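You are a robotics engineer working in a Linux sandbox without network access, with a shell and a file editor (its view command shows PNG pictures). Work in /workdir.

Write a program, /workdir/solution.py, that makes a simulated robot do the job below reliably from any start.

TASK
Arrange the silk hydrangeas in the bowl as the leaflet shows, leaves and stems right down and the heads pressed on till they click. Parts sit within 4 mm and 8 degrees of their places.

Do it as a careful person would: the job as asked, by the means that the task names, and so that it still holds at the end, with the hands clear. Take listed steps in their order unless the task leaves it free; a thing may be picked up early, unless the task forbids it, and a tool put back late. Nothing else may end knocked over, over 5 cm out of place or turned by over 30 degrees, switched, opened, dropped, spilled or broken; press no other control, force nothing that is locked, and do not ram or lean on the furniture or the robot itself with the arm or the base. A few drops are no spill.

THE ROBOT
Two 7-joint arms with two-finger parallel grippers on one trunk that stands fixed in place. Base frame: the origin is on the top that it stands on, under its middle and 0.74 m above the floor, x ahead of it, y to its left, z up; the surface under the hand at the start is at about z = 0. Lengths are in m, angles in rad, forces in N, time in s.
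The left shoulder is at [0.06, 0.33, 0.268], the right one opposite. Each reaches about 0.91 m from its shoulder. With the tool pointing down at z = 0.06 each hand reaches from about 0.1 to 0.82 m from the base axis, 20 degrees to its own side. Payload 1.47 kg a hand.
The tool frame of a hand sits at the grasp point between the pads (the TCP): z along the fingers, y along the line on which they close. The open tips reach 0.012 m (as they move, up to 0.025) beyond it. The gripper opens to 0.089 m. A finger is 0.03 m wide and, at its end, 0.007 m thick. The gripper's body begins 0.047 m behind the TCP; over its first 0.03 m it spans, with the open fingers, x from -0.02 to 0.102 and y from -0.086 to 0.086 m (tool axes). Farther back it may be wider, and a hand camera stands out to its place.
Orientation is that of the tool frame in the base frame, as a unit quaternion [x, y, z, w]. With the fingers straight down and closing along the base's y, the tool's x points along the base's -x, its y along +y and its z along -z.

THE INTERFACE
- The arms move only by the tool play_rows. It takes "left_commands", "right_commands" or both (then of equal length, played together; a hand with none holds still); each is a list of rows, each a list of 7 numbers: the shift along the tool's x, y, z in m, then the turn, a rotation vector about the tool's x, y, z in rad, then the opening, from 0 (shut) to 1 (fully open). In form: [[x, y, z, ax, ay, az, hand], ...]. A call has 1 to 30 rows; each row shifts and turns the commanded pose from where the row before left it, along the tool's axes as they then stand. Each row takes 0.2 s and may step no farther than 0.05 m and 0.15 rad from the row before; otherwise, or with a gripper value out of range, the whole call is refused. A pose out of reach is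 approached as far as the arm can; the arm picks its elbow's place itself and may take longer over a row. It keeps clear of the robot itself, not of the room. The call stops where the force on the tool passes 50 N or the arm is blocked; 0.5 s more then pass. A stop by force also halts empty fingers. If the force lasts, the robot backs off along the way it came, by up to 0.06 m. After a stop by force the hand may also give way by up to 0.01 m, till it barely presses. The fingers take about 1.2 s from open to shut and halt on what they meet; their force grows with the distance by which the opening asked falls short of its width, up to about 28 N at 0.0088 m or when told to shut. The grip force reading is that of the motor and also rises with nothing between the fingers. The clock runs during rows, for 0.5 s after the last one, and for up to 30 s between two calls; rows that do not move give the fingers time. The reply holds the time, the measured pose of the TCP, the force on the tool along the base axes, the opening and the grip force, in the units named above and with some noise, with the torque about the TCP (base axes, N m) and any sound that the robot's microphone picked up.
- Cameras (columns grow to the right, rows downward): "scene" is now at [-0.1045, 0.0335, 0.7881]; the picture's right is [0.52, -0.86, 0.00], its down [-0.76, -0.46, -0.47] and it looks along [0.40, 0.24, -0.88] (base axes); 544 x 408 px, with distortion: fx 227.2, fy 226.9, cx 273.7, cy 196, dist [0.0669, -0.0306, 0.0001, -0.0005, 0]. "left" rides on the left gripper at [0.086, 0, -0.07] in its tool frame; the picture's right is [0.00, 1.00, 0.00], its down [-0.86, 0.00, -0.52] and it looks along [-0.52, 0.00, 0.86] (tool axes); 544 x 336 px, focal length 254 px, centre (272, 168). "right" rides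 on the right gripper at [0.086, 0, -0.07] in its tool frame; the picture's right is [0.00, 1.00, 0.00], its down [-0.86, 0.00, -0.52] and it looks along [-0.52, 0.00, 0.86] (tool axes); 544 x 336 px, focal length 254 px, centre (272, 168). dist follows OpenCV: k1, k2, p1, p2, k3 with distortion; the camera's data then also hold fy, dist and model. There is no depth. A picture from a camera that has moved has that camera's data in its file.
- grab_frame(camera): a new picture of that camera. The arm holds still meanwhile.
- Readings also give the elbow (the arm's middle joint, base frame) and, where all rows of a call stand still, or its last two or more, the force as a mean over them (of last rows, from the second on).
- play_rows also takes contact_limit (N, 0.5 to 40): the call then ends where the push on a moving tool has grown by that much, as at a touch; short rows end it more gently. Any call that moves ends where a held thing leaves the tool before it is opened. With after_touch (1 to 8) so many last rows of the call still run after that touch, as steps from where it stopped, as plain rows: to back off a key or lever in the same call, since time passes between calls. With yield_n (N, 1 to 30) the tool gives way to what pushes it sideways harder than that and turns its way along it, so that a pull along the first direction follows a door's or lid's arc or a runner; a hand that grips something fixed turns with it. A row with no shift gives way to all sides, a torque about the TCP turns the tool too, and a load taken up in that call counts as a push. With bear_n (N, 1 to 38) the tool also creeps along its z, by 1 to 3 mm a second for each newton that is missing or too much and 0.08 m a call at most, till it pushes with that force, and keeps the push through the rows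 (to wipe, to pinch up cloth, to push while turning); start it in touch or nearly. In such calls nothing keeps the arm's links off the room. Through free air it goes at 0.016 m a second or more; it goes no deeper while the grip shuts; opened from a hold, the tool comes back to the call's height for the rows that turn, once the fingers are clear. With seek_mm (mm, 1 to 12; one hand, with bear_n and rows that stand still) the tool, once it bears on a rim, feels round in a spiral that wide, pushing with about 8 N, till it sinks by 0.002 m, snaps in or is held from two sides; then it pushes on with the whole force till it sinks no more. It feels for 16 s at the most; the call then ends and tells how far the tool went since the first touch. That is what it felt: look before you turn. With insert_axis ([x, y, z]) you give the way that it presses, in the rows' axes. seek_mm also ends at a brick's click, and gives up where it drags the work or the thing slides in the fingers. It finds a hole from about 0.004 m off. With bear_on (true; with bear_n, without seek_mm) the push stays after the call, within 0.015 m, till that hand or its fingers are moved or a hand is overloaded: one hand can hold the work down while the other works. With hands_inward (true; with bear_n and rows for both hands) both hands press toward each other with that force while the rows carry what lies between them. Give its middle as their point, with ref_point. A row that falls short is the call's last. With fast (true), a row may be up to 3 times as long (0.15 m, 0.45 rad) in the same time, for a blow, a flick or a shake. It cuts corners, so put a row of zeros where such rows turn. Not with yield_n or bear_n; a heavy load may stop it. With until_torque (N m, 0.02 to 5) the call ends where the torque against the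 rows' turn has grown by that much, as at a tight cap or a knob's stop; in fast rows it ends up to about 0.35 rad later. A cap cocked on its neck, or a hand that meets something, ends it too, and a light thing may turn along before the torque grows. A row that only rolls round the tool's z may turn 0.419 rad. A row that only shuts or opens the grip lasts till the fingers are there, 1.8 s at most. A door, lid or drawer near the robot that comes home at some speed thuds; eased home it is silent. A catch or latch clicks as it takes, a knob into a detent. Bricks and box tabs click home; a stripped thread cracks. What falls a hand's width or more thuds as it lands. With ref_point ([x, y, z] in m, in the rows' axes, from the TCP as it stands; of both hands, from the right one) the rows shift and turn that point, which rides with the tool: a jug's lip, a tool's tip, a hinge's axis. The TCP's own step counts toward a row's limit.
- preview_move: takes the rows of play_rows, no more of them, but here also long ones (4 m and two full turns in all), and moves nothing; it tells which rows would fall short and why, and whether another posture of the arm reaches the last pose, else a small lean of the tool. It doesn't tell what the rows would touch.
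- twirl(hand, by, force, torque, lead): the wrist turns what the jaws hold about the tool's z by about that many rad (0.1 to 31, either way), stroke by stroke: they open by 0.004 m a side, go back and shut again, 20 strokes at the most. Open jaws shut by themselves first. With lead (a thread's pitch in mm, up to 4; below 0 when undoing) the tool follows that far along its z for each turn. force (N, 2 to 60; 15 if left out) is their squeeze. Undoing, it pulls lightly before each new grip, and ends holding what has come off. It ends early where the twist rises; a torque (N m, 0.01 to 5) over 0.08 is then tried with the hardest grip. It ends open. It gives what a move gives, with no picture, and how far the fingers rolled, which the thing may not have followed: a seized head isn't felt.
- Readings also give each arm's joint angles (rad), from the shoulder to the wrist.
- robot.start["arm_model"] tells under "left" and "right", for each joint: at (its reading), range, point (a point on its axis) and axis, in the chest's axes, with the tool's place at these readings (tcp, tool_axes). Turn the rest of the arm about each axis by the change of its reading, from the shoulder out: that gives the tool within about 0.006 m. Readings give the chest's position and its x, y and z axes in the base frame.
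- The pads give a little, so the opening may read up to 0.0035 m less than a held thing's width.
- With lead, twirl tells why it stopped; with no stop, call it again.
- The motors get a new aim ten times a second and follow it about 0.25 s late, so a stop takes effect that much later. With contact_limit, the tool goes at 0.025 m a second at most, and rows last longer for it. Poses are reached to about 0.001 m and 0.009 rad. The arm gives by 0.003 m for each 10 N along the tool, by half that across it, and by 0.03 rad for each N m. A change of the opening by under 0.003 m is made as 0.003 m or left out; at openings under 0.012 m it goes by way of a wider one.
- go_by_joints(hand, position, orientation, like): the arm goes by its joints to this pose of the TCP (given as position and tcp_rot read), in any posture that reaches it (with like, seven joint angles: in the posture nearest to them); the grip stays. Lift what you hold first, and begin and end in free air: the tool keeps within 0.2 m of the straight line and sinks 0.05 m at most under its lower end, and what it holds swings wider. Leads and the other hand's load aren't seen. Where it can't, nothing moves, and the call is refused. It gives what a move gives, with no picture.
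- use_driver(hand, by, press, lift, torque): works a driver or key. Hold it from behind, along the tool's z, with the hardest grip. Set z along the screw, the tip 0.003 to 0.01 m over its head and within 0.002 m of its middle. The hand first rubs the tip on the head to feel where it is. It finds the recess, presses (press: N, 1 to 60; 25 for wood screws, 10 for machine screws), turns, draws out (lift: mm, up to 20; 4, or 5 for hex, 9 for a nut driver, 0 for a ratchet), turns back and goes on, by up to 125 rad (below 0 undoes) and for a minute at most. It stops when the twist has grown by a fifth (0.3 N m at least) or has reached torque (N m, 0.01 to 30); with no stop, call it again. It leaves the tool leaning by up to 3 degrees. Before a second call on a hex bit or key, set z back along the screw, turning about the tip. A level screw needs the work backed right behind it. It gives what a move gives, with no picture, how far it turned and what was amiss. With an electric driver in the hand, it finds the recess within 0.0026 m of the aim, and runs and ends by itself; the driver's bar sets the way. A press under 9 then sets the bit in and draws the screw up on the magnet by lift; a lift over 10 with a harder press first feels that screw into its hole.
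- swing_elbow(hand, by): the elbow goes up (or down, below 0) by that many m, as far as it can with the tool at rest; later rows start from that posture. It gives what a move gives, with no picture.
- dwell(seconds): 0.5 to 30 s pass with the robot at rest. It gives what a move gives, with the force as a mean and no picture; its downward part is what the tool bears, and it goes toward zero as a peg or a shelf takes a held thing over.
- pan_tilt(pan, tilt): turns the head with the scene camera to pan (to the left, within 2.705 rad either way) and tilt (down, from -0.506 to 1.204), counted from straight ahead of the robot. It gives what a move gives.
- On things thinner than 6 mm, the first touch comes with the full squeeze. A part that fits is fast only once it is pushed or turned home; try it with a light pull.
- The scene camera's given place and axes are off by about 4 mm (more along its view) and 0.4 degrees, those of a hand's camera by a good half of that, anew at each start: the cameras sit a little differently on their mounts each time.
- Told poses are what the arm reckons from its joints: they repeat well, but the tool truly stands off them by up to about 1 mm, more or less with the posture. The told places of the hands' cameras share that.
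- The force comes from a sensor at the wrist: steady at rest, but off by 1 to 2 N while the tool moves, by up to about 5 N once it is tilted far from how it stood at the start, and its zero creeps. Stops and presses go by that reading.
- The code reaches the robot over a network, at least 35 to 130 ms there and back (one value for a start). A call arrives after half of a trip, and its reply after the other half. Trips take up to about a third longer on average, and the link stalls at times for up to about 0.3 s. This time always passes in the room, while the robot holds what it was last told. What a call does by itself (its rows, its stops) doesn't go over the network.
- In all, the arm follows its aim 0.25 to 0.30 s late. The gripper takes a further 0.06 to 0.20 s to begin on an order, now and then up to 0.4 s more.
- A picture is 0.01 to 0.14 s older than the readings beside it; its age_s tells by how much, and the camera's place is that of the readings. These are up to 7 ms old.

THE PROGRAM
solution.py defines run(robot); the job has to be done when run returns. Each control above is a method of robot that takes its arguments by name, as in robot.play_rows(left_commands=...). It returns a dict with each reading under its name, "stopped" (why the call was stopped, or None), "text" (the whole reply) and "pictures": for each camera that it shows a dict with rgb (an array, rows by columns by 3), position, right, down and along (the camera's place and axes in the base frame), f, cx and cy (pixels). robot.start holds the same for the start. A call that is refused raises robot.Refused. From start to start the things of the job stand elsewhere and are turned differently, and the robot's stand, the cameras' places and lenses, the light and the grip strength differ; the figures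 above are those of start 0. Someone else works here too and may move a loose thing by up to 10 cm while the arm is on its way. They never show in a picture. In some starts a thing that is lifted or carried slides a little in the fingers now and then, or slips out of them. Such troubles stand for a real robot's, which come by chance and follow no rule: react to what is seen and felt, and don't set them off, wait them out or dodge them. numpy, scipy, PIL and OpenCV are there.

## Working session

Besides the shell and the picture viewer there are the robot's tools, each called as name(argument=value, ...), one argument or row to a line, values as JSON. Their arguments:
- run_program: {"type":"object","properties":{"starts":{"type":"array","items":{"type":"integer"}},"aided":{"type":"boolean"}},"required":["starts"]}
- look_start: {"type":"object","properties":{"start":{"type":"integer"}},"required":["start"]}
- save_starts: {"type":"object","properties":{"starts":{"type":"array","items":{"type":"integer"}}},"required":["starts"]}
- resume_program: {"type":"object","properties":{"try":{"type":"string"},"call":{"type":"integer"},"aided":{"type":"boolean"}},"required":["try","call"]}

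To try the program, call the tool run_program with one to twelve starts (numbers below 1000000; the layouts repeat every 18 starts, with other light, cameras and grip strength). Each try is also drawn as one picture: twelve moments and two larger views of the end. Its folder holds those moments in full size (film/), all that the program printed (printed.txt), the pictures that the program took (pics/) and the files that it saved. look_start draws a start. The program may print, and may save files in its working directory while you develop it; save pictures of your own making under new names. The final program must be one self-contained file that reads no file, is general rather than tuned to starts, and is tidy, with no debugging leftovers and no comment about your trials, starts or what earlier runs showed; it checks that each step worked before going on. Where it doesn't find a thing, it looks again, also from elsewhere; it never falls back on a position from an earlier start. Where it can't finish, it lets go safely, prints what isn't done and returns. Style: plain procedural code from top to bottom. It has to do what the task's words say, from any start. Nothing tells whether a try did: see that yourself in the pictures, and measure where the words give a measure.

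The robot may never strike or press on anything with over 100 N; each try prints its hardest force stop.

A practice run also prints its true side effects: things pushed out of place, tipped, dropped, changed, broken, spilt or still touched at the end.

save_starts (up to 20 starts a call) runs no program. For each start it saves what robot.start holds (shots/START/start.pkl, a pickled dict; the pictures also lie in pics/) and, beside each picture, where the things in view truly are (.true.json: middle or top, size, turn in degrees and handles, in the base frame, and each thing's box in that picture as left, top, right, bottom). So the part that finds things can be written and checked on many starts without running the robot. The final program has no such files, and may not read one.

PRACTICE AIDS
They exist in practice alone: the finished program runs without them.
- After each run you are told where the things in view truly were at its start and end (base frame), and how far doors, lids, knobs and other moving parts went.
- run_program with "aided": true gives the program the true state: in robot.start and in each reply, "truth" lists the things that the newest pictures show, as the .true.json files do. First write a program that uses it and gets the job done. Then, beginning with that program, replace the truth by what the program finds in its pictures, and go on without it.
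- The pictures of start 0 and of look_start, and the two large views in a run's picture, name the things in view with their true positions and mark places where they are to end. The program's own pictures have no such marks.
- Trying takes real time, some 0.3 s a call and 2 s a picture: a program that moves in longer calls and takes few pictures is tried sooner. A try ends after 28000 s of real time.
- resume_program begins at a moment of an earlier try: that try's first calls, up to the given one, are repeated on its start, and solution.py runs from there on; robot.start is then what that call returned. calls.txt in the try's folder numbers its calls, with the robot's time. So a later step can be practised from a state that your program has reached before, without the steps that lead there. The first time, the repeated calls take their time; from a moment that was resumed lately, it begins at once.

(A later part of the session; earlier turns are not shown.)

View /workdir/dev/m_scene_0.png

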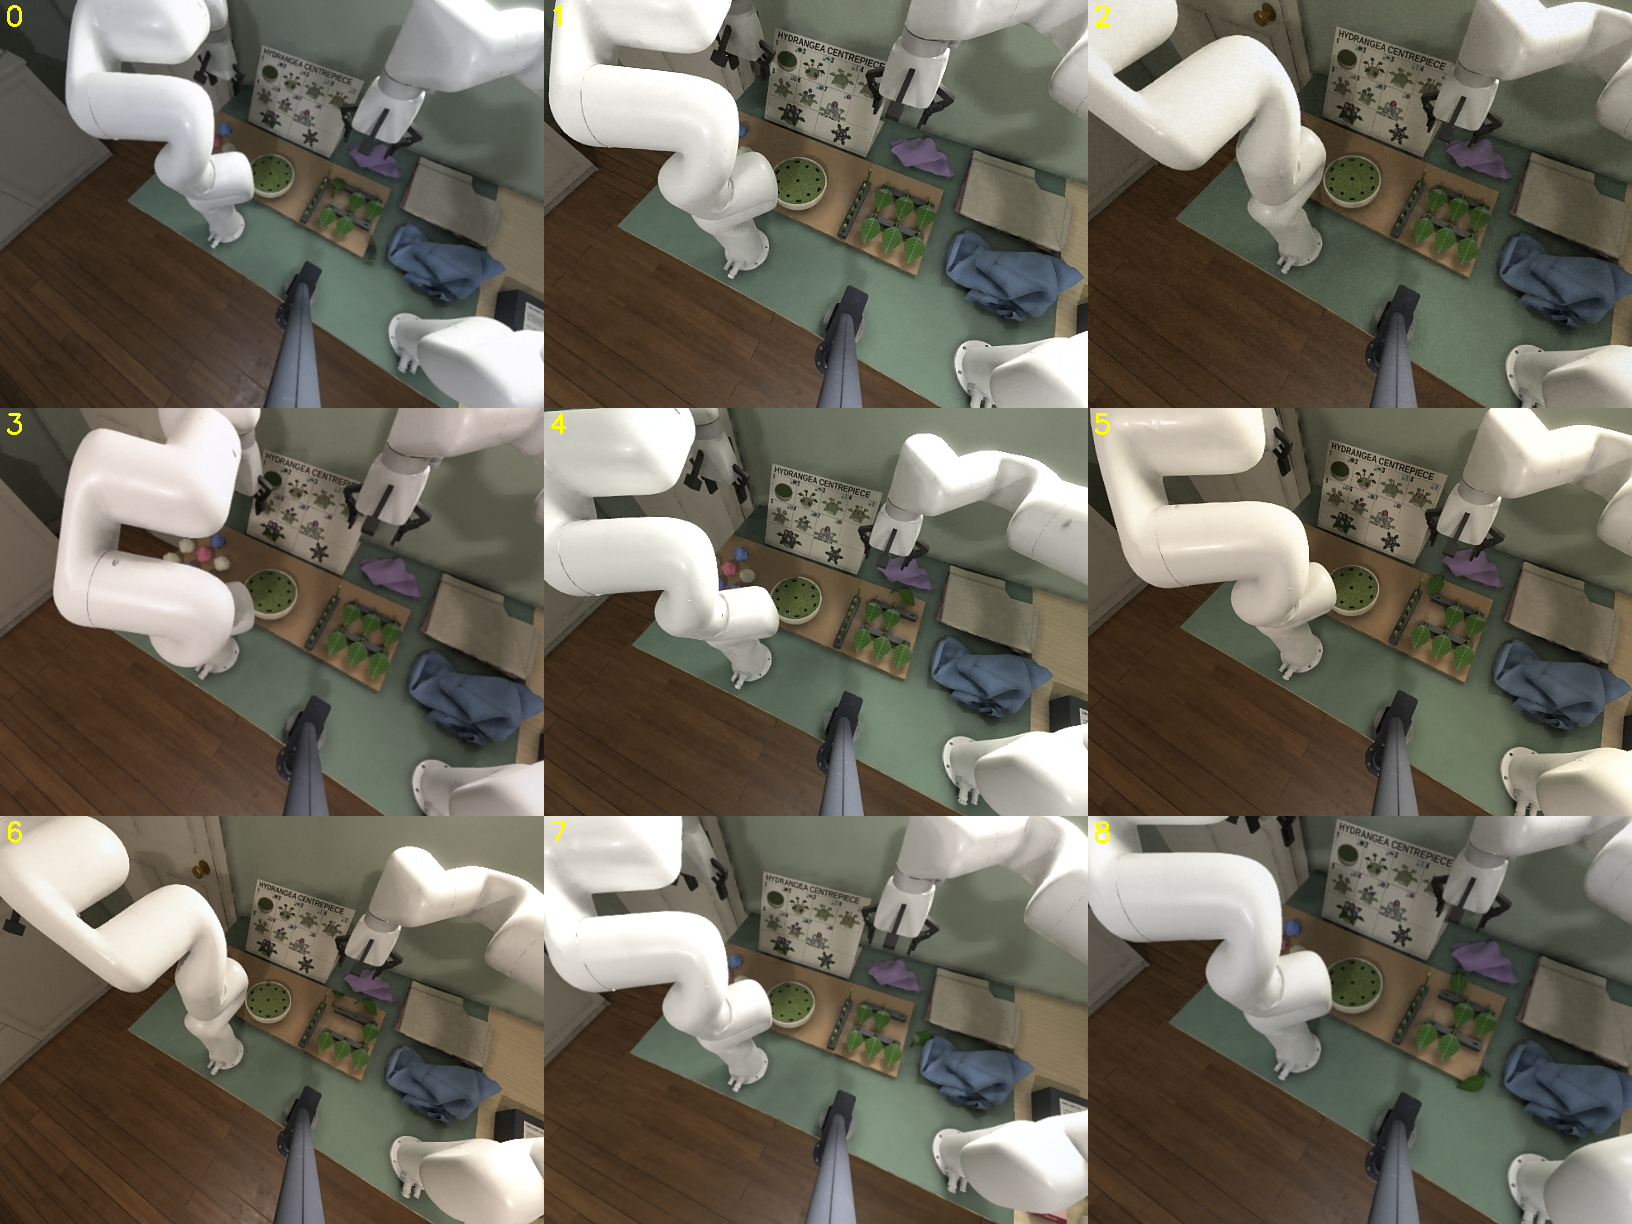

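```bash
cd /workdir; python3 -c "
import json
names={}
for s in range(18):
    print('== start',s)
    seen=[]
    for cam in ['scene','right','left']:
      d=json.load(open(f'shots/{s}/pics/000_{cam}.true.json'))
      for t in d['things']:
        k=(t['name'],tuple(t.get('centre',[])))
        if k in seen: continue
        seen.append(k)
        std = (t['name']=='hydrangea leaf' and t.get('tilt')==4 and abs(t.get('yaw',0))==180) or ('stem' in t['name'] and t.get('tilt')==0 and t['centre'][1]==0.098) or ('head' in t['name'] and t.get('tilt')==0 and t['centre'][2]==0.049)
        if std: names.setdefault(k,[]).append(s)
        else: print('  ',{k:v for k,v in t.items() if k not in ('box',)})
for k,v in sorted(names.items()): print(k,v)
"
```

```text
== start 0
   {'name': 'hydrangea leaf', 'centre': [0.407, 0.05, 0.027], 'size': [0.094, 0.054, 0.045], 'yaw': -1.0, 'tilt': 12, 'foot_top_z': [-0.005, 0.059]}
   {'name': 'hydrangea leaf', 'centre': [0.244, -0.133, 0.019], 'size': [0.094, 0.054, 0.045], 'yaw': 30.0, 'tilt': 73, 'foot_top_z': [-0.021, 0.059]}
== start 1
== start 2
== start 3
== start 4
   {'name': 'hydrangea leaf', 'centre': [0.486, -0.053, 0.023], 'size': [0.094, 0.054, 0.045], 'yaw': -103.0, 'tilt': 16, 'foot_top_z': [-0.011, 0.058]}
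== start 5
   {'name': 'hydrangea leaf', 'centre': [0.47, 0.058, 0.016], 'size': [0.094, 0.054, 0.045], 'yaw': 169.0, 'tilt': 8, 'foot_top_z': [-0.012, 0.045]}
== start 6
   {'name': 'hydrangea leaf', 'centre': [0.482, 0.067, 0.016], 'size': [0.094, 0.054, 0.045], 'yaw': 3.0, 'tilt': 25, 'foot_top_z': [-0.024, 0.056]}
   {'name': 'hydrangea leaf', 'centre': [0.482, -0.058, 0.023], 'size': [0.094, 0.054, 0.045], 'yaw': -97.0, 'tilt': 16, 'foot_top_z': [-0.011, 0.058]}
== start 7
   {'name': 'hydrangea leaf', 'centre': [0.372, -0.179, 0.022], 'size': [0.094, 0.054, 0.045], 'yaw': -31.0, 'tilt': 179, 'foot_top_z': [-0.001, 0.046]}
   {'name': 'purple face cloth', 'centre': [0.606, -0.021, 0.027], 'corners': [[0.563, 0.051, 0.034], [0.572, -0.138, 0.021], [0.625, -0.108, 0.027], [0.63, 0.092, 0.003]], 'top_z': 0.076, 'own_corners': [[0.63, 0.092, 0.003], [0.665, -0.027, 0.005], [0.569, -0.134, 0.003], [0.666, 0.002, 0.039]], 'lies_open': 0.22}
   {'name': 'flower bowl', 'centre': [0.297, 0.288, 0.046], 'size': [0.178, 0.175, 0.063], 'yaw': -90.0, 'tilt': 0, 'foot_top_z': [0.014, 0.077]}
== start 8
   {'name': 'hydrangea leaf', 'centre': [0.48, 0.016, 0.016], 'size': [0.094, 0.054, 0.045], 'yaw': -160.0, 'tilt': 8, 'foot_top_z': [-0.012, 0.045]}
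   {'name': 'hydrangea leaf', 'centre': [0.218, -0.123, 0.009], 'size': [0.094, 0.054, 0.045], 'yaw': 140.0, 'tilt': 48, 'foot_top_z': [-0.036, 0.053]}
== start 9
   {'name': 'hydrangea leaf', 'centre': [0.5, -0.026, 0.016], 'size': [0.094, 0.054, 0.045], 'yaw': 60.0, 'tilt': 62, 'foot_top_z': [-0.031, 0.062]}
== start 10
   {'name': 'hydrangea leaf', 'centre': [0.477, -0.043, 0.023], 'size': [0.094, 0.054, 0.045], 'yaw': 65.0, 'tilt': 16, 'foot_top_z': [-0.011, 0.058]}
   {'name': 'purple face cloth', 'centre': [0.606, -0.021, 0.027], 'corners': [[0.563, 0.051, 0.034], [0.572, -0.138, 0.021], [0.625, -0.108, 0.027], [0.63, 0.092, 0.003]], 'top_z': 0.076, 'own_corners': [[0.63, 0.092, 0.003], [0.665, -0.027, 0.005], [0.569, -0.134, 0.003], [0.666, 0.002, 0.039]], 'lies_open': 0.22}
   {'name': 'flower bowl', 'centre': [0.297, 0.288, 0.046], 'size': [0.178, 0.175, 0.063], 'yaw': -90.0, 'tilt': 0, 'foot_top_z': [0.014, 0.077]}
   {'name': 'leaflet', 'centre': [0.626, 0.335, 0.133], 'size': [0.42, 0.193, 0.265], 'yaw': -89.0, 'tilt': 0, 'foot_top_z': [0.0, 0.265]}
   {'name': 'flower work board', 'centre': [0.357, 0.288, 0.019], 'size': [0.84, 0.31, 0.038], 'yaw': -90.0, 'tilt': 0, 'foot_top_z': [0.0, 0.038]}
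== start 11
   {'name': 'hydrangea leaf', 'centre': [0.477, 0.003, 0.016], 'size': [0.094, 0.054, 0.045], 'yaw': -174.0, 'tilt': 8, 'foot_top_z': [-0.012, 0.045]}
== start 12
   {'name': 'hydrangea leaf', 'centre': [0.501, -0.005, 0.015], 'size': [0.094, 0.054, 0.045], 'yaw': -46.0, 'tilt': 57, 'foot_top_z': [-0.034, 0.064]}
== start 13
   {'name': 'hydrangea leaf', 'centre': [0.251, -0.115, 0.023], 'size': [0.094, 0.054, 0.045], 'yaw': -7.0, 'tilt': 16, 'foot_top_z': [-0.011, 0.058]}
== start 14
   {'name': 'leaflet', 'centre': [0.632, 0.371, 0.133], 'size': [0.42, 0.193, 0.265], 'yaw': -90.0, 'tilt': 0, 'foot_top_z': [0.0, 0.265]}
   {'name': 'purple face cloth', 'centre': [0.606, -0.021, 0.027], 'corners': [[0.563, 0.051, 0.034], [0.572, -0.138, 0.021], [0.625, -0.108, 0.027], [0.63, 0.092, 0.003]], 'top_z': 0.076, 'own_corners': [[0.63, 0.092, 0.003], [0.665, -0.027, 0.005], [0.569, -0.134, 0.003], [0.666, 0.001, 0.039]], 'lies_open': 0.22}
   {'name': 'flower bowl', 'centre': [0.297, 0.288, 0.046], 'size': [0.178, 0.175, 0.063], 'yaw': -90.0, 'tilt': 0, 'foot_top_z': [0.014, 0.077]}
== start 15
   {'name': 'hydrangea leaf', 'centre': [0.488, 0.037, 0.016], 'size': [0.094, 0.054, 0.045], 'yaw': 146.0, 'tilt': 38, 'foot_top_z': [-0.023, 0.055]}
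   {'name': 'purple face cloth', 'centre': [0.606, -0.021, 0.027], 'corners': [[0.563, 0.051, 0.034], [0.572, -0.138, 0.021], [0.625, -0.108, 0.027], [0.63, 0.092, 0.003]], 'top_z': 0.076, 'own_corners': [[0.63, 0.092, 0.003], [0.665, -0.027, 0.005], [0.569, -0.134, 0.003], [0.666, 0.002, 0.039]], 'lies_open': 0.22}
   {'name': 'flower bowl', 'centre': [0.297, 0.288, 0.046], 'size': [0.178, 0.175, 0.063], 'yaw': -90.0, 'tilt': 0, 'foot_top_z': [0.014, 0.077]}
== start 16
== start 17
   {'name': 'hydrangea leaf', 'centre': [0.485, -0.022, 0.023], 'size': [0.094, 0.054, 0.045], 'yaw': -90.0, 'tilt': 16, 'foot_top_z': [-0.011, 0.058]}
   {'name': 'flower bowl', 'centre': [0.297, 0.288, 0.046], 'size': [0.178, 0.175, 0.063], 'yaw': -90.0, 'tilt': 0, 'foot_top_z': [0.014, 0.077]}
   {'name': 'leaflet', 'centre': [0.63, 0.348, 0.133], 'size': [0.42, 0.193, 0.265], 'yaw': -90.0, 'tilt': 0, 'foot_top_z': [0.0, 0.265]}
('blue hydrangea head', (0.242, 0.503, 0.049)) [6, 9, 16]
('blue hydrangea head', (0.402, 0.583, 0.049)) [0, 1, 2, 3, 4, 5, 6, 7, 8, 9, 10, 11, 12, 13, 14, 15, 16, 17]
('hydrangea leaf', (0.261, -0.096, 0.038)) [1, 2, 3, 4, 5, 6, 7, 9, 10, 11, 12, 14, 15, 16, 17]
('hydrangea leaf', (0.261, -0.032, 0.038)) [0, 1, 2, 3, 4, 5, 6, 7, 8, 9, 10, 11, 12, 13, 14, 15, 16, 17]
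('hydrangea leaf', (0.261, 0.032, 0.038)) [0, 1, 2, 3, 4, 5, 6, 7, 8, 9, 10, 11, 12, 13, 14, 15, 16, 17]
('hydrangea leaf', (0.373, -0.096, 0.038)) [0, 1, 2, 3, 5, 6, 8, 9, 11, 12, 13, 14, 15, 16, 17]
('hydrangea leaf', (0.373, -0.032, 0.038)) [0, 1, 2, 3, 4, 5, 7, 8, 10, 12, 13, 14, 15, 16]
('hydrangea leaf', (0.373, 0.032, 0.038)) [1, 2, 3, 4, 7, 9, 10, 11, 13, 14, 16, 17]
('long stem', (0.402, 0.098, 0.07)) [0, 1, 2, 3, 4, 5, 6, 7, 8, 9, 10, 11, 12, 13, 14, 15, 16, 17]
('pink hydrangea head', (0.322, 0.583, 0.049)) [0, 1, 2, 3, 4, 5, 6, 7, 8, 9, 10, 11, 12, 13, 14, 15, 16, 17]
('short stem', (0.222, 0.098, 0.052)) [0, 1, 2, 3, 4, 5, 8, 11, 12, 13, 17]
('short stem', (0.252, 0.098, 0.052)) [0, 1, 2, 3, 4, 5, 8, 11, 12, 13]
('short stem', (0.282, 0.098, 0.052)) [0, 1, 2, 3, 4, 5, 8, 11, 12, 13, 17]
('short stem', (0.312, 0.098, 0.052)) [0, 1, 2, 3, 4, 5, 6, 7, 8, 9, 11, 12, 13, 14, 15, 16]
('short stem', (0.342, 0.098, 0.052)) [0, 1, 2, 3, 4, 5, 6, 7, 8, 9, 11, 12, 13, 15, 16]
('short stem', (0.372, 0.098, 0.052)) [0, 1, 2, 3, 4, 5, 6, 7, 8, 9, 10, 11, 12, 13, 14, 15, 16, 17]
('white hydrangea head', (0.242, 0.663, 0.049)) [2, 3, 5, 6, 9, 11, 12, 13, 16]
('white hydrangea head', (0.322, 0.503, 0.049)) [6, 7, 9, 10, 14, 15, 16, 17]
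('white hydrangea head', (0.322, 0.663, 0.049)) [0, 1, 4, 6, 7, 8, 9, 10, 14, 15, 16, 17]
```

View /workdir/dev/m_scene_1.png

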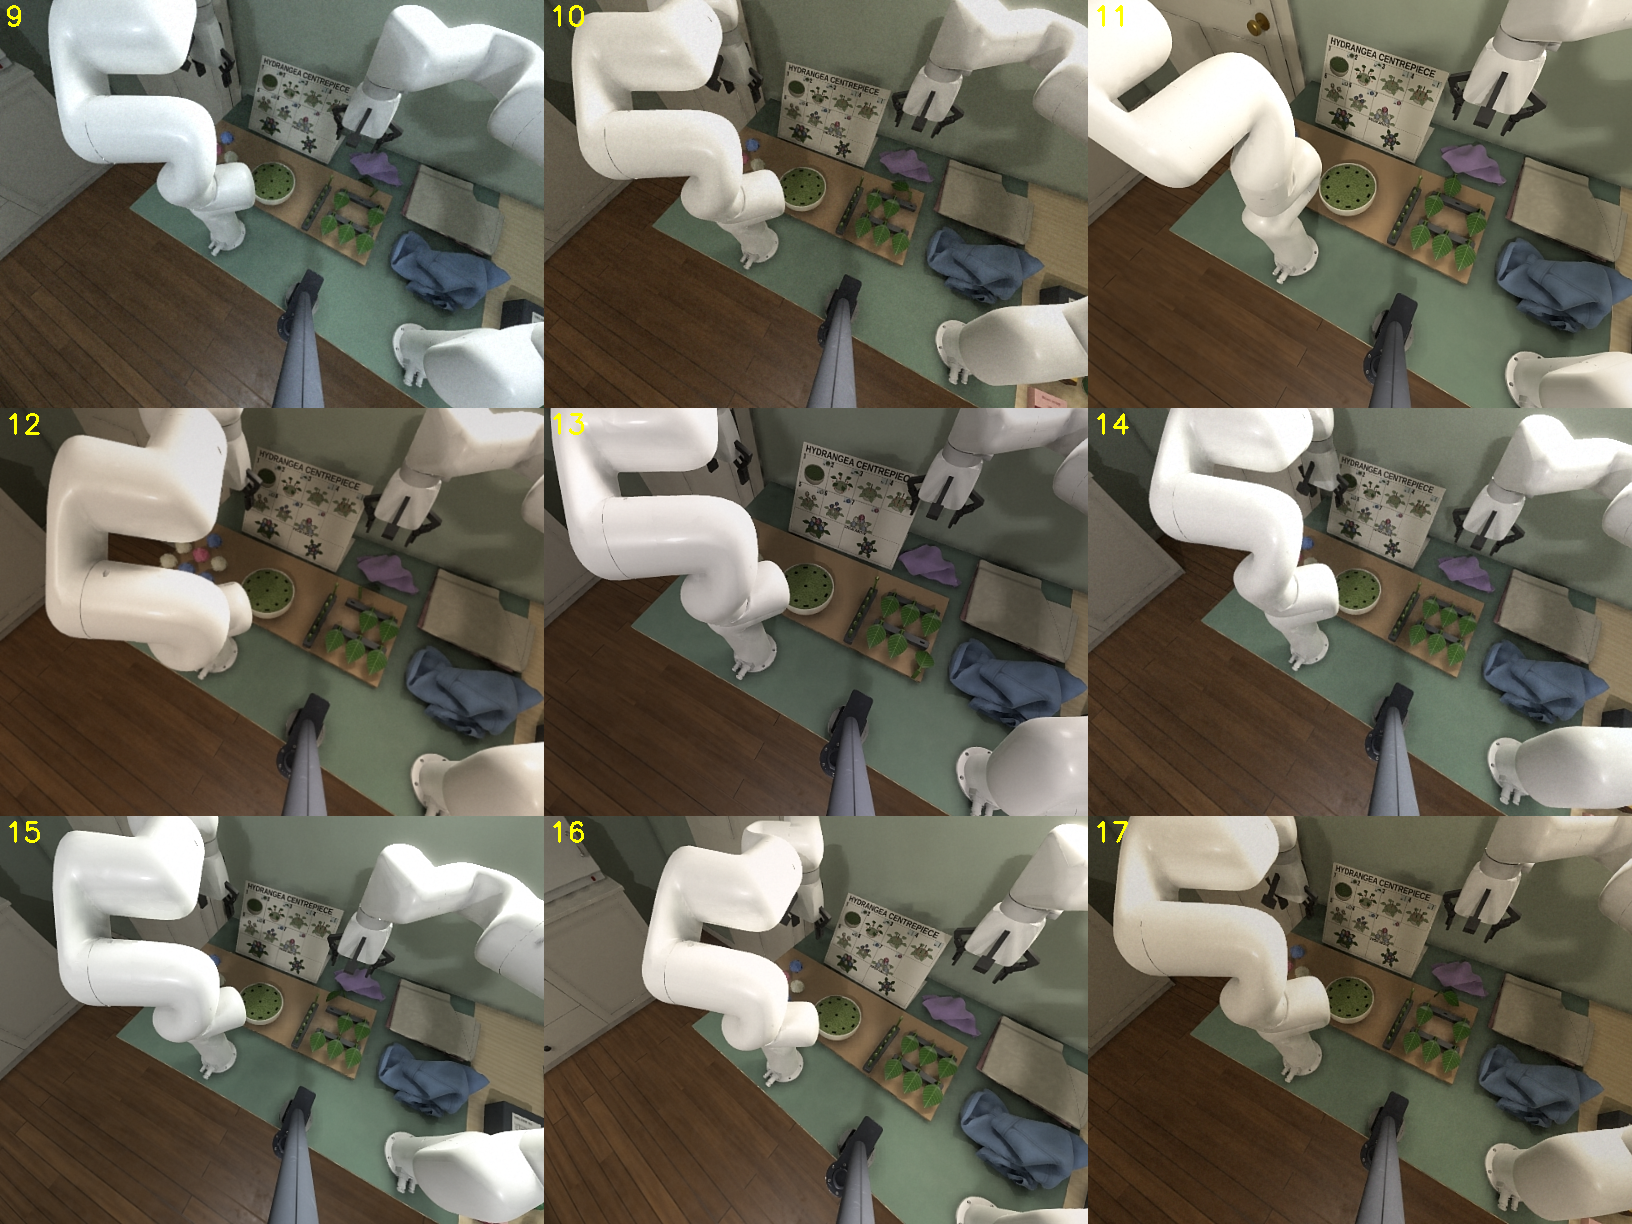

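View /workdir/dev/m_right_0.png

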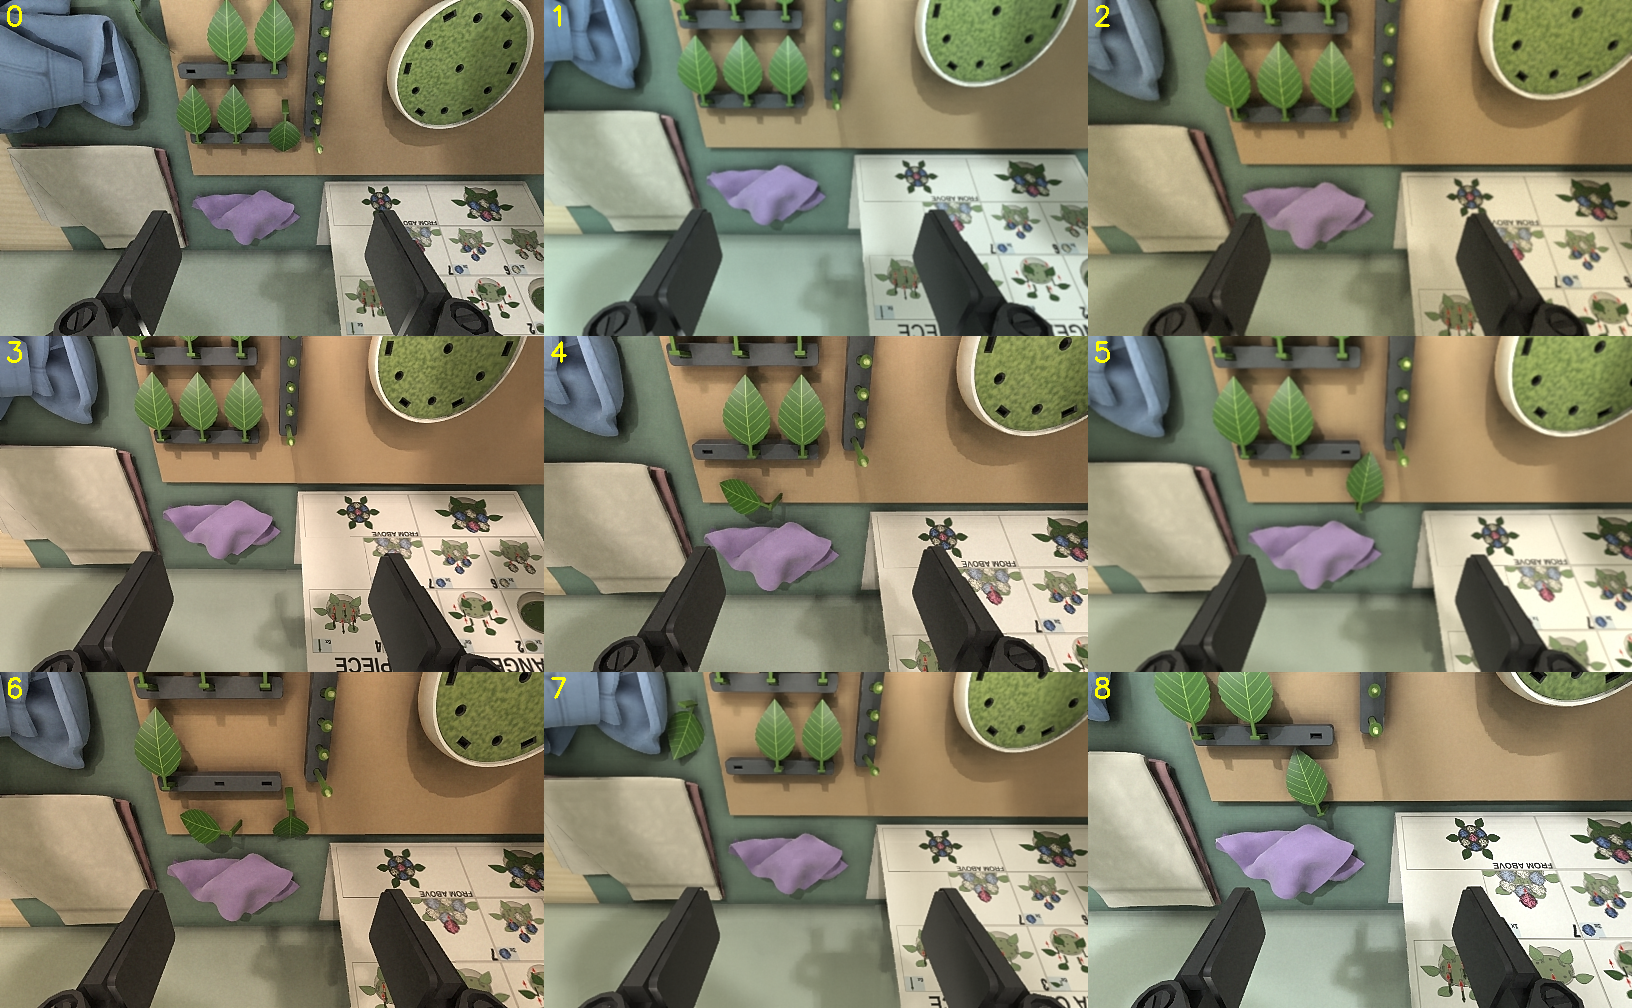

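```bash
cd /workdir; cat > dev/lib0.py <<'E'
import numpy as np, cv2, time, pickle
from scipy.spatial.transform import Rotation as Rot

DOWN = np.array([[-1., 0, 0], [0, 1, 0], [0, 0, -1]])
CAM_AT = np.array([0.086, 0, -0.07])
S = {}

def rz(a): return Rot.from_euler('z', a, degrees=True).as_matrix()
def ry(a): return Rot.from_euler('y', a, degrees=True).as_matrix()
def rx(a): return Rot.from_euler('x', a, degrees=True).as_matrix()

def begin(robot):
    S['robot'] = robot; S['r'] = robot.start
    S['grip'] = {h: min(1.0, robot.start[h + '_opening'] / 0.0888) for h in ('left', 'right')}

def pose(h):
    r = S['r']
    return np.array(r[h + '_position']), Rot.from_quat(r[h + '_tcp_rot']).as_matrix()

def rows_to(p0, R0, p1, R1, g, step=0.045, turn=0.14):
    rv = Rot.from_matrix(R0.T @ R1).as_rotvec()
    n = int(max(1, np.ceil(np.linalg.norm(p1 - p0) / step), np.ceil(np.linalg.norm(rv) / turn)))
    rows = []; R = R0
    for i in range(n):
        rows.append([*(R.T @ (p1 - p0) / n), *(rv / n), g])
        R = R @ Rot.from_rotvec(rv / n).as_matrix()
    return [[float(v) for v in r] for r in rows]

def play(h, rows, **kw):
    for i in range(0, len(rows), 30):
        r = S['robot'].play_rows(**{h + '_commands': rows[i:i + 30]}, **kw)
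        S['r'] = r
        if r['stopped']:
            print('stopped', r['stopped']); break
    return r

def move(h, p, R=None, g=None, step=0.045, turn=0.14, **kw):
    p0, R0 = pose(h)
    if R is None: R = R0
    if g is not None: S['grip'][h] = g
    r = play(h, rows_to(p0, R0, np.array(p, float), R, S['grip'][h], step, turn), **kw)
    p1, R1 = pose(h)
    print(h, 'to', np.round(p, 4), 'err mm', np.round((p1 - p) * 1000, 1), 'deg', np.round(np.degrees(Rot.from_matrix(R1 @ R.T).as_rotvec()), 2), 'F', r[h + '_force'], 't', r['t'])
    return r

def grip(h, g, n=1):
    S['grip'][h] = g
    r = play(h, [[0, 0, 0, 0, 0, 0, g]] * n)
    print(h, 'grip', g, r[h + '_opening'], r[h + '_grip_force'])
    return r

def snap(c):
    r = S['robot'].grab_frame(camera=c)
    return r

def cam_pose(cam, yaw, pitch):
    """tool pose for a camera at cam, heading yaw, looking pitch degrees below level"""
    R = rz(yaw) @ ry(-(58.9 - pitch)) @ DOWN
    return np.array(cam) - R @ CAM_AT, R
E
cat > dev/e1.py <<'E'
def run(robot):
    begin(robot)
    print(robot.start.keys())
    print(robot.start.get('truth'))
    for cam, yaw, pitch in [((0.36, 0.35, 0.27), 0, 25), ((0.44, 0.44, 0.24), 0, 22), ((0.44, 0.26, 0.24), 0, 22),
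                            ((0.43, 0.26, 0.17), 0, 35), ((0.43, 0.44, 0.17), 0, 35)]:
        p, R = cam_pose(cam, yaw, pitch)
        r = move('left', p, R)
        print(r['text']); print(r['pictures'].keys())
        r = snap('left')
    print(r['text'], r.keys())
    for cam, yaw, pitch in [((0.29, 0.29, 0.30), 0, 85), ((0.30, 0.58, 0.30), 0, 85)]:
        p, R = cam_pose(cam, yaw, pitch)
        r = move('left', p, R)
        r = snap('left')
    for cam, yaw, pitch in [((0.32, 0.0, 0.33), 0, 85), ((0.22, -0.03, 0.18), 0, 59)]:
        p, R = cam_pose(cam, yaw, pitch)
        r = move('right', p, R)
        r = snap('right')
    r = snap('scene')
E
cat dev/lib0.py dev/e1.py > solution.py
```

```text
(no output)
```

run_program(
  starts=[1],
  aided=true,
)

```text
start 1: the program ran to its end; ended at 18 s after 19 calls; force stops 0; side effects: none; picture: runs/003_start1/film.png
truly, at the start (base frame, m): hydrangea leaf middle [0.373, 0.032, 0.038], turned 180.0 degrees; hydrangea leaf middle [0.373, -0.032, 0.038], turned 180.0 degrees; hydrangea leaf middle [0.373, -0.096, 0.038], turned 180.0 degrees; hydrangea leaf middle [0.261, 0.032, 0.038], turned 180.0 degrees; hydrangea leaf middle [0.261, -0.032, 0.038], turned 180.0 degrees; hydrangea leaf middle [0.261, -0.096, 0.038], turned 180.0 degrees; long stem middle [0.402, 0.098, 0.07], turned -90.0 degrees; short stem middle [0.222, 0.098, 0.052], turned -90.0 degrees; short stem middle [0.252, 0.098, 0.052], turned -90.0 degrees; short stem middle [0.282, 0.098, 0.052], turned -90.0 degrees; short stem middle [0.312, 0.098, 0.052], turned -90.0 degrees; short stem middle [0.342, 0.098, 0.052], turned -90.0 degrees; short stem middle [0.372, 0.098, 0.052], turned -90.0 degrees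; pink hydrangea head middle [0.322, 0.583, 0.049], turned -90.0 degrees; blue hydrangea head middle [0.402, 0.583, 0.049], turned -90.0 degrees; white hydrangea head middle [0.322, 0.663, 0.049], turned -90.0 degrees
truly, at the end (base frame, m): hydrangea leaf middle [0.373, 0.032, 0.038], turned 180.0 degrees; hydrangea leaf middle [0.373, -0.032, 0.038], turned 180.0 degrees; hydrangea leaf middle [0.373, -0.096, 0.038], turned 180.0 degrees; hydrangea leaf middle [0.261, 0.032, 0.038], turned 180.0 degrees; hydrangea leaf middle [0.261, -0.032, 0.038], turned 180.0 degrees; hydrangea leaf middle [0.261, -0.096, 0.038], turned 180.0 degrees; long stem middle [0.402, 0.098, 0.07], turned -90.0 degrees; short stem middle [0.222, 0.098, 0.052], turned -90.0 degrees; short stem middle [0.252, 0.098, 0.052], turned -90.0 degrees; short stem middle [0.282, 0.098, 0.052], turned -90.0 degrees; short stem middle [0.312, 0.098, 0.052], turned -90.0 degrees; short stem middle [0.342, 0.098, 0.052], turned -90.0 degrees; short stem middle [0.372, 0.098, 0.052], turned -90.0 degrees; pink hydrangea head middle [0.322, 0.583, 0.049], turned -90.0 degrees; white hydrangea head middle [0.242, 0.663, 0.049], turned -90.0 degrees; blue hydrangea head middle [0.402, 0.583, 0.049], turned -90.0 degrees
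 tool's z of: [6.283, -0.524]
chest position: [0.0001, 0.0, 0.268]
chest axes: [[1.0, 0.0, 0.0], [0.0, 1.0, 0.0], [0.0, 0.0, 1.0]]
head pan, tilt: [0.463, 1.047]
dict_keys([])
left to [0.537  0.26   0.1408] err mm [ 0.2  0.3 -0. ] deg [-0.02  0.25  0.11] F [0.0, -0.1, -0.1] t 7.3
t: 7.3
left_position: [0.5372, 0.2603, 0.1408]
left_tcp_rot: [-0.001, 0.979, 0.0, 0.205]
left_force: [0.0, -0.1, -0.1]
left_wrist_torque: [0.0, 0.0, 0.0]
left_opening: 0.0888
left_grip_force: 0.1
left_joint angles: [-1.335, -0.326, 1.557, 2.471, 0.689, 0.339, 2.812]
left_elbow: [0.0891, 0.2268, 0.5461]
right_position: [0.3849, 0.0722, 0.3628]
right_tcp_rot: [0.0, 1.0, 0.0, 0.0]
right_force: [0.1, 0.0, 0.1]
right_wrist_torque: [-0.01, 0.01, 0.0]
right_opening: 0.0888
right_grip_force: 0.0
right_joint angles: [0.824, 0.147, 0.075, 1.477, -0.01, 1.518, -2.241]
right_elbow: [0.1221, -0.2578, 0.5501]
left joints allow a turn about the tool's z of: [6.283, -0.524]
chest position: [0.0001, 0.0, 0.268]
chest axes: [[1.0, 0.0, 0.0], [0.0, 1.0, 0.0], [0.0, 0.0, 1.0]]
head pan, tilt: [0.463, 1.047]
dict_keys([])
left to [0.537  0.44   0.1408] err mm [-0.5 -1.7  0.3] deg [ 0.22 -0.11  0.05] F [-0.1, -0.2, 0.0] t 9.7
t: 9.7
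left_position: [0.5365, 0.4383, 0.1411]
left_tcp_rot: [0.0, 0.978, 0.002, 0.208]
left_force: [-0.1, -0.2, 0.0]
left_wrist_torque: [0.02, 0.0, 0.0]
left_opening: 0.0888
left_grip_force: 0.0
left_joint angles: [-1.778, -0.084, 1.576, 2.464, 0.545, 0.302, 2.466]
left_elbow: [0.1162, 0.3169, 0.5601]
right_position: [0.3851, 0.0721, 0.3628]
right_tcp_rot: [0.001, 1.0, 0.0, 0.0]
right_force: [0.0, -0.1, 0.1]
right_wrist_torque: [0.02, -0.01, 0.0]
right_opening: 0.0888
right_grip_force: 0.2
right_joint angles: [0.824, 0.148, 0.075, 1.477, -0.012, 1.518, -2.241]
right_elbow: [0.1221, -0.2578, 0.5501]
left joints allow a turn about the tool's z of: [5.585, -1.047]
chest position: [0.0001, 0.0, 0.268]
chest axes: [[1.0, 0.0, 0.0], [0.0, 1.0, 0.0], [0.0, 0.0, 1.0]]
head pan, tilt: [0.463, 1.047]
dict_keys([])
taken dict_keys(['stopped', 'text', 'taken', 'truth', 'pictures'])
left to [0.3364 0.29   0.1993] err mm [0.2 0.3 0.4] deg [ 0.14 -0.33  0.09] F [0.0, 0.1, 0.0] t 12.0
left to [0.3464 0.58   0.1993] err mm [ 0.7 -0.3 -1.2] deg [-0.16  0.39 -0.2 ] F [1.0, 0.1, -0.1] t 14.3
right to [0.3664 0.     0.2293] err mm [0.2 0.  0.5] deg [-0.09 -0.08  0.14] F [0.3, -0.2, 0.1] t 15.8
right to [ 0.3059 -0.03    0.1099] err mm [-0.3 -0.2  0. ] deg [ 0.23  0.24 -0.11] F [0.3, 0.0, 0.4] t 17.4
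```

```bash
cd /workdir; ls runs/003_start1 runs/003_start1/pics; cat runs/003_start1/calls.txt | head -30; cat > dev/mv.py <<'E'
import sys, cv2, numpy as np
# usage: mv.py out scale cols rot files...
out, sc, cols, rot = sys.argv[1], float(sys.argv[2]), int(sys.argv[3]), int(sys.argv[4])
ims=[]
for f in sys.argv[5:]:
    im=cv2.imread(f)
    if rot: im=im[::-1,::-1].copy()
    im=cv2.resize(im,None,fx=sc,fy=sc,interpolation=cv2.INTER_CUBIC)
    cv2.putText(im,f.split('/')[-1][:-4],(5,18),0,0.6,(0,255,255),2)
    ims.append(im)
H=max(i.shape[0] for i in ims); W=max(i.shape[1] for i in ims)
ims=[cv2.copyMakeBorder(i,0,H-i.shape[0],0,W-i.shape[1],0) for i in ims]
while len(ims)%cols: ims.append(np.zeros_like(ims[0]))
cv2.imwrite(out,np.vstack([np.hstack(ims[i:i+cols]) for i in range(0,len(ims),cols)]))
E
```

```text
runs/003_start1:
calls.txt
film
film.png
pics
printed.txt
solution.py

runs/003_start1/pics:
000_left.json
000_left.png
000_right.json
000_right.png
000_scene.json
000_scene.png
002_left.json
002_left.png
004_left.json
004_left.png
007_left.json
007_left.png
009_left.json
009_left.png
011_left.json
011_left.png
014_left.json
014_left.png
016_left.json
016_left.png
018_right.json
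018_right.png
021_right.json
021_right.png
022_scene.json
022_scene.png
1 1.6 s play_rows
2 1.7 s grab_frame
3 3.7 s play_rows
4 3.8 s grab_frame
5 6.0 s play_rows
6 6.1 s grab_frame
7 7.3 s play_rows
8 7.4 s grab_frame
9 9.7 s play_rows
10 9.8 s grab_frame
11 12.0 s play_rows
12 12.1 s grab_frame
13 14.3 s play_rows
14 14.4 s grab_frame
15 15.8 s play_rows
16 15.9 s grab_frame
17 17.4 s play_rows
18 17.5 s grab_frame
19 17.6 s grab_frame
```

```bash
cd /workdir; P=runs/003_start1/pics; python3 dev/mv.py dev/v.png 1.8 2 1 $P/002_left.png $P/004_left.png $P/007_left.png $P/009_left.png $P/011_left.png $P/014_left.png; head -c 2500 runs/003_start1/printed.txt | tail -c 600; grep -E " to \[" runs/003_start1/printed.txt
```

```text
, 0.098, 0.052], 'size': [0.012, 0.011, 0.069], 'yaw': -90.0, 'tilt': 0, 'foot_top_z': [0.017, 0.086]}, {'name': 'short stem', 'centre': [0.342, 0.098, 0.052], 'size': [0.012, 0.011, 0.069], 'yaw': -90.0, 'tilt': 0, 'foot_top_z': [0.017, 0.086]}, {'name': 'short stem', 'centre': [0.372, 0.098, 0.052], 'size': [0.012, 0.011, 0.069], 'yaw': -90.0, 'tilt': 0, 'foot_top_z': [0.017, 0.086]}, {'name': 'pink hydrangea head', 'centre': [0.322, 0.583, 0.049], 'size': [0.052, 0.052, 0.051], 'yaw': -90.0, 'tilt': 0, 'foot_top_z': [0.024, 0.075]}, {'name': 'blue hydrangea head', 'centre': [0.402, 0.583, 0left to [0.4704 0.35   0.2599] err mm [-0.3 -0.2  0.3] deg [0.19 0.18 0.18] F [0.6, -0.1, -0.5] t 1.6
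left to [0.5508 0.44   0.2357] err mm [ 0.9 -0.6  0.4] deg [-0.07 -0.19 -0.14] F [0.1, -0.1, -0.2] t 3.7
left to [0.5508 0.26   0.2357] err mm [-0.3  1.1 -0.2] deg [-0.18 -0.19 -0.18] F [0.0, -0.2, -0.1] t 6.0
left to [0.537  0.26   0.1408] err mm [ 0.2  0.3 -0. ] deg [-0.02  0.25  0.11] F [0.0, -0.1, -0.1] t 7.3
left to [0.537  0.44   0.1408] err mm [-0.5 -1.7  0.3] deg [ 0.22 -0.11  0.05] F [-0.1, -0.2, 0.0] t 9.7
left to [0.3364 0.29   0.1993] err mm [0.2 0.3 0.4] deg [ 0.14 -0.33  0.09] F [0.0, 0.1, 0.0] t 12.0
left to [0.3464 0.58   0.1993] err mm [ 0.7 -0.3 -1.2] deg [-0.16  0.39 -0.2 ] F [1.0, 0.1, -0.1] t 14.3
right to [0.3664 0.     0.2293] err mm [0.2 0.  0.5] deg [-0.09 -0.08  0.14] F [0.3, -0.2, 0.1] t 15.8
right to [ 0.3059 -0.03    0.1099] err mm [-0.3 -0.2  0. ] deg [ 0.23  0.24 -0.11] F [0.3, 0.0, 0.4] t 17.4
```

View /workdir/dev/v.png

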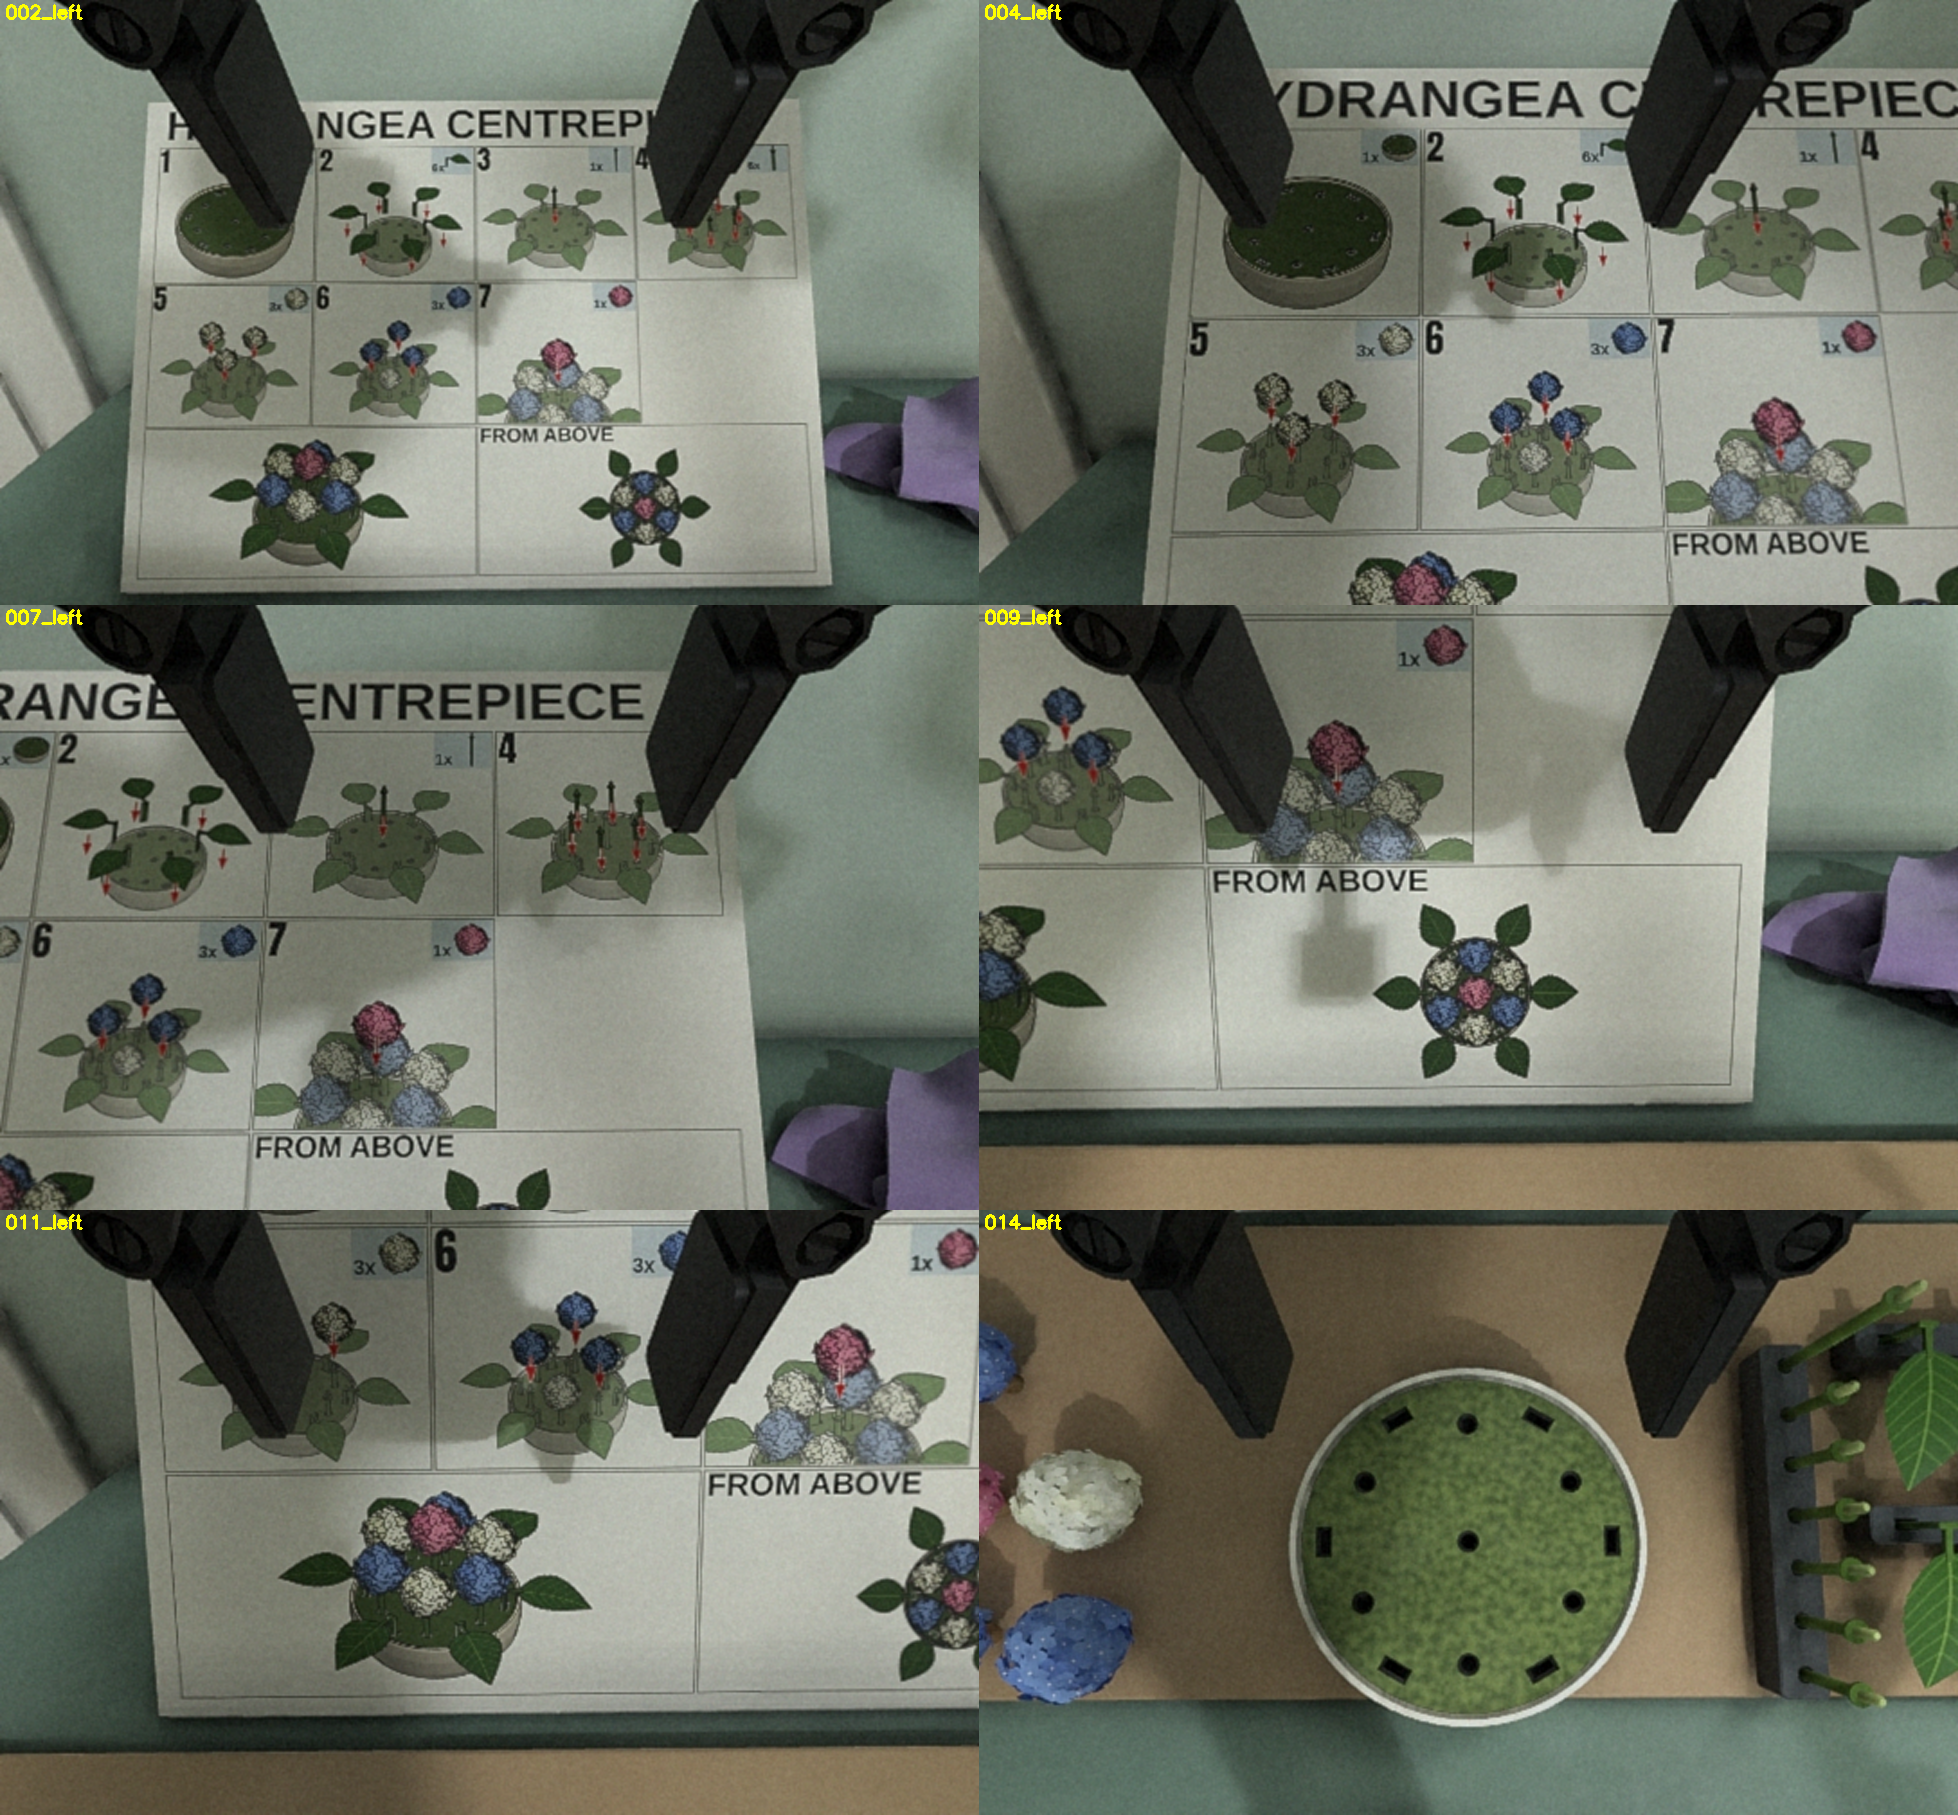

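```bash
cd /workdir; P=runs/003_start1/pics; python3 dev/mv.py dev/v.png 1.8 2 1 $P/016_left.png $P/018_right.png $P/021_right.png $P/022_scene.png
```

```text
(no output)
```

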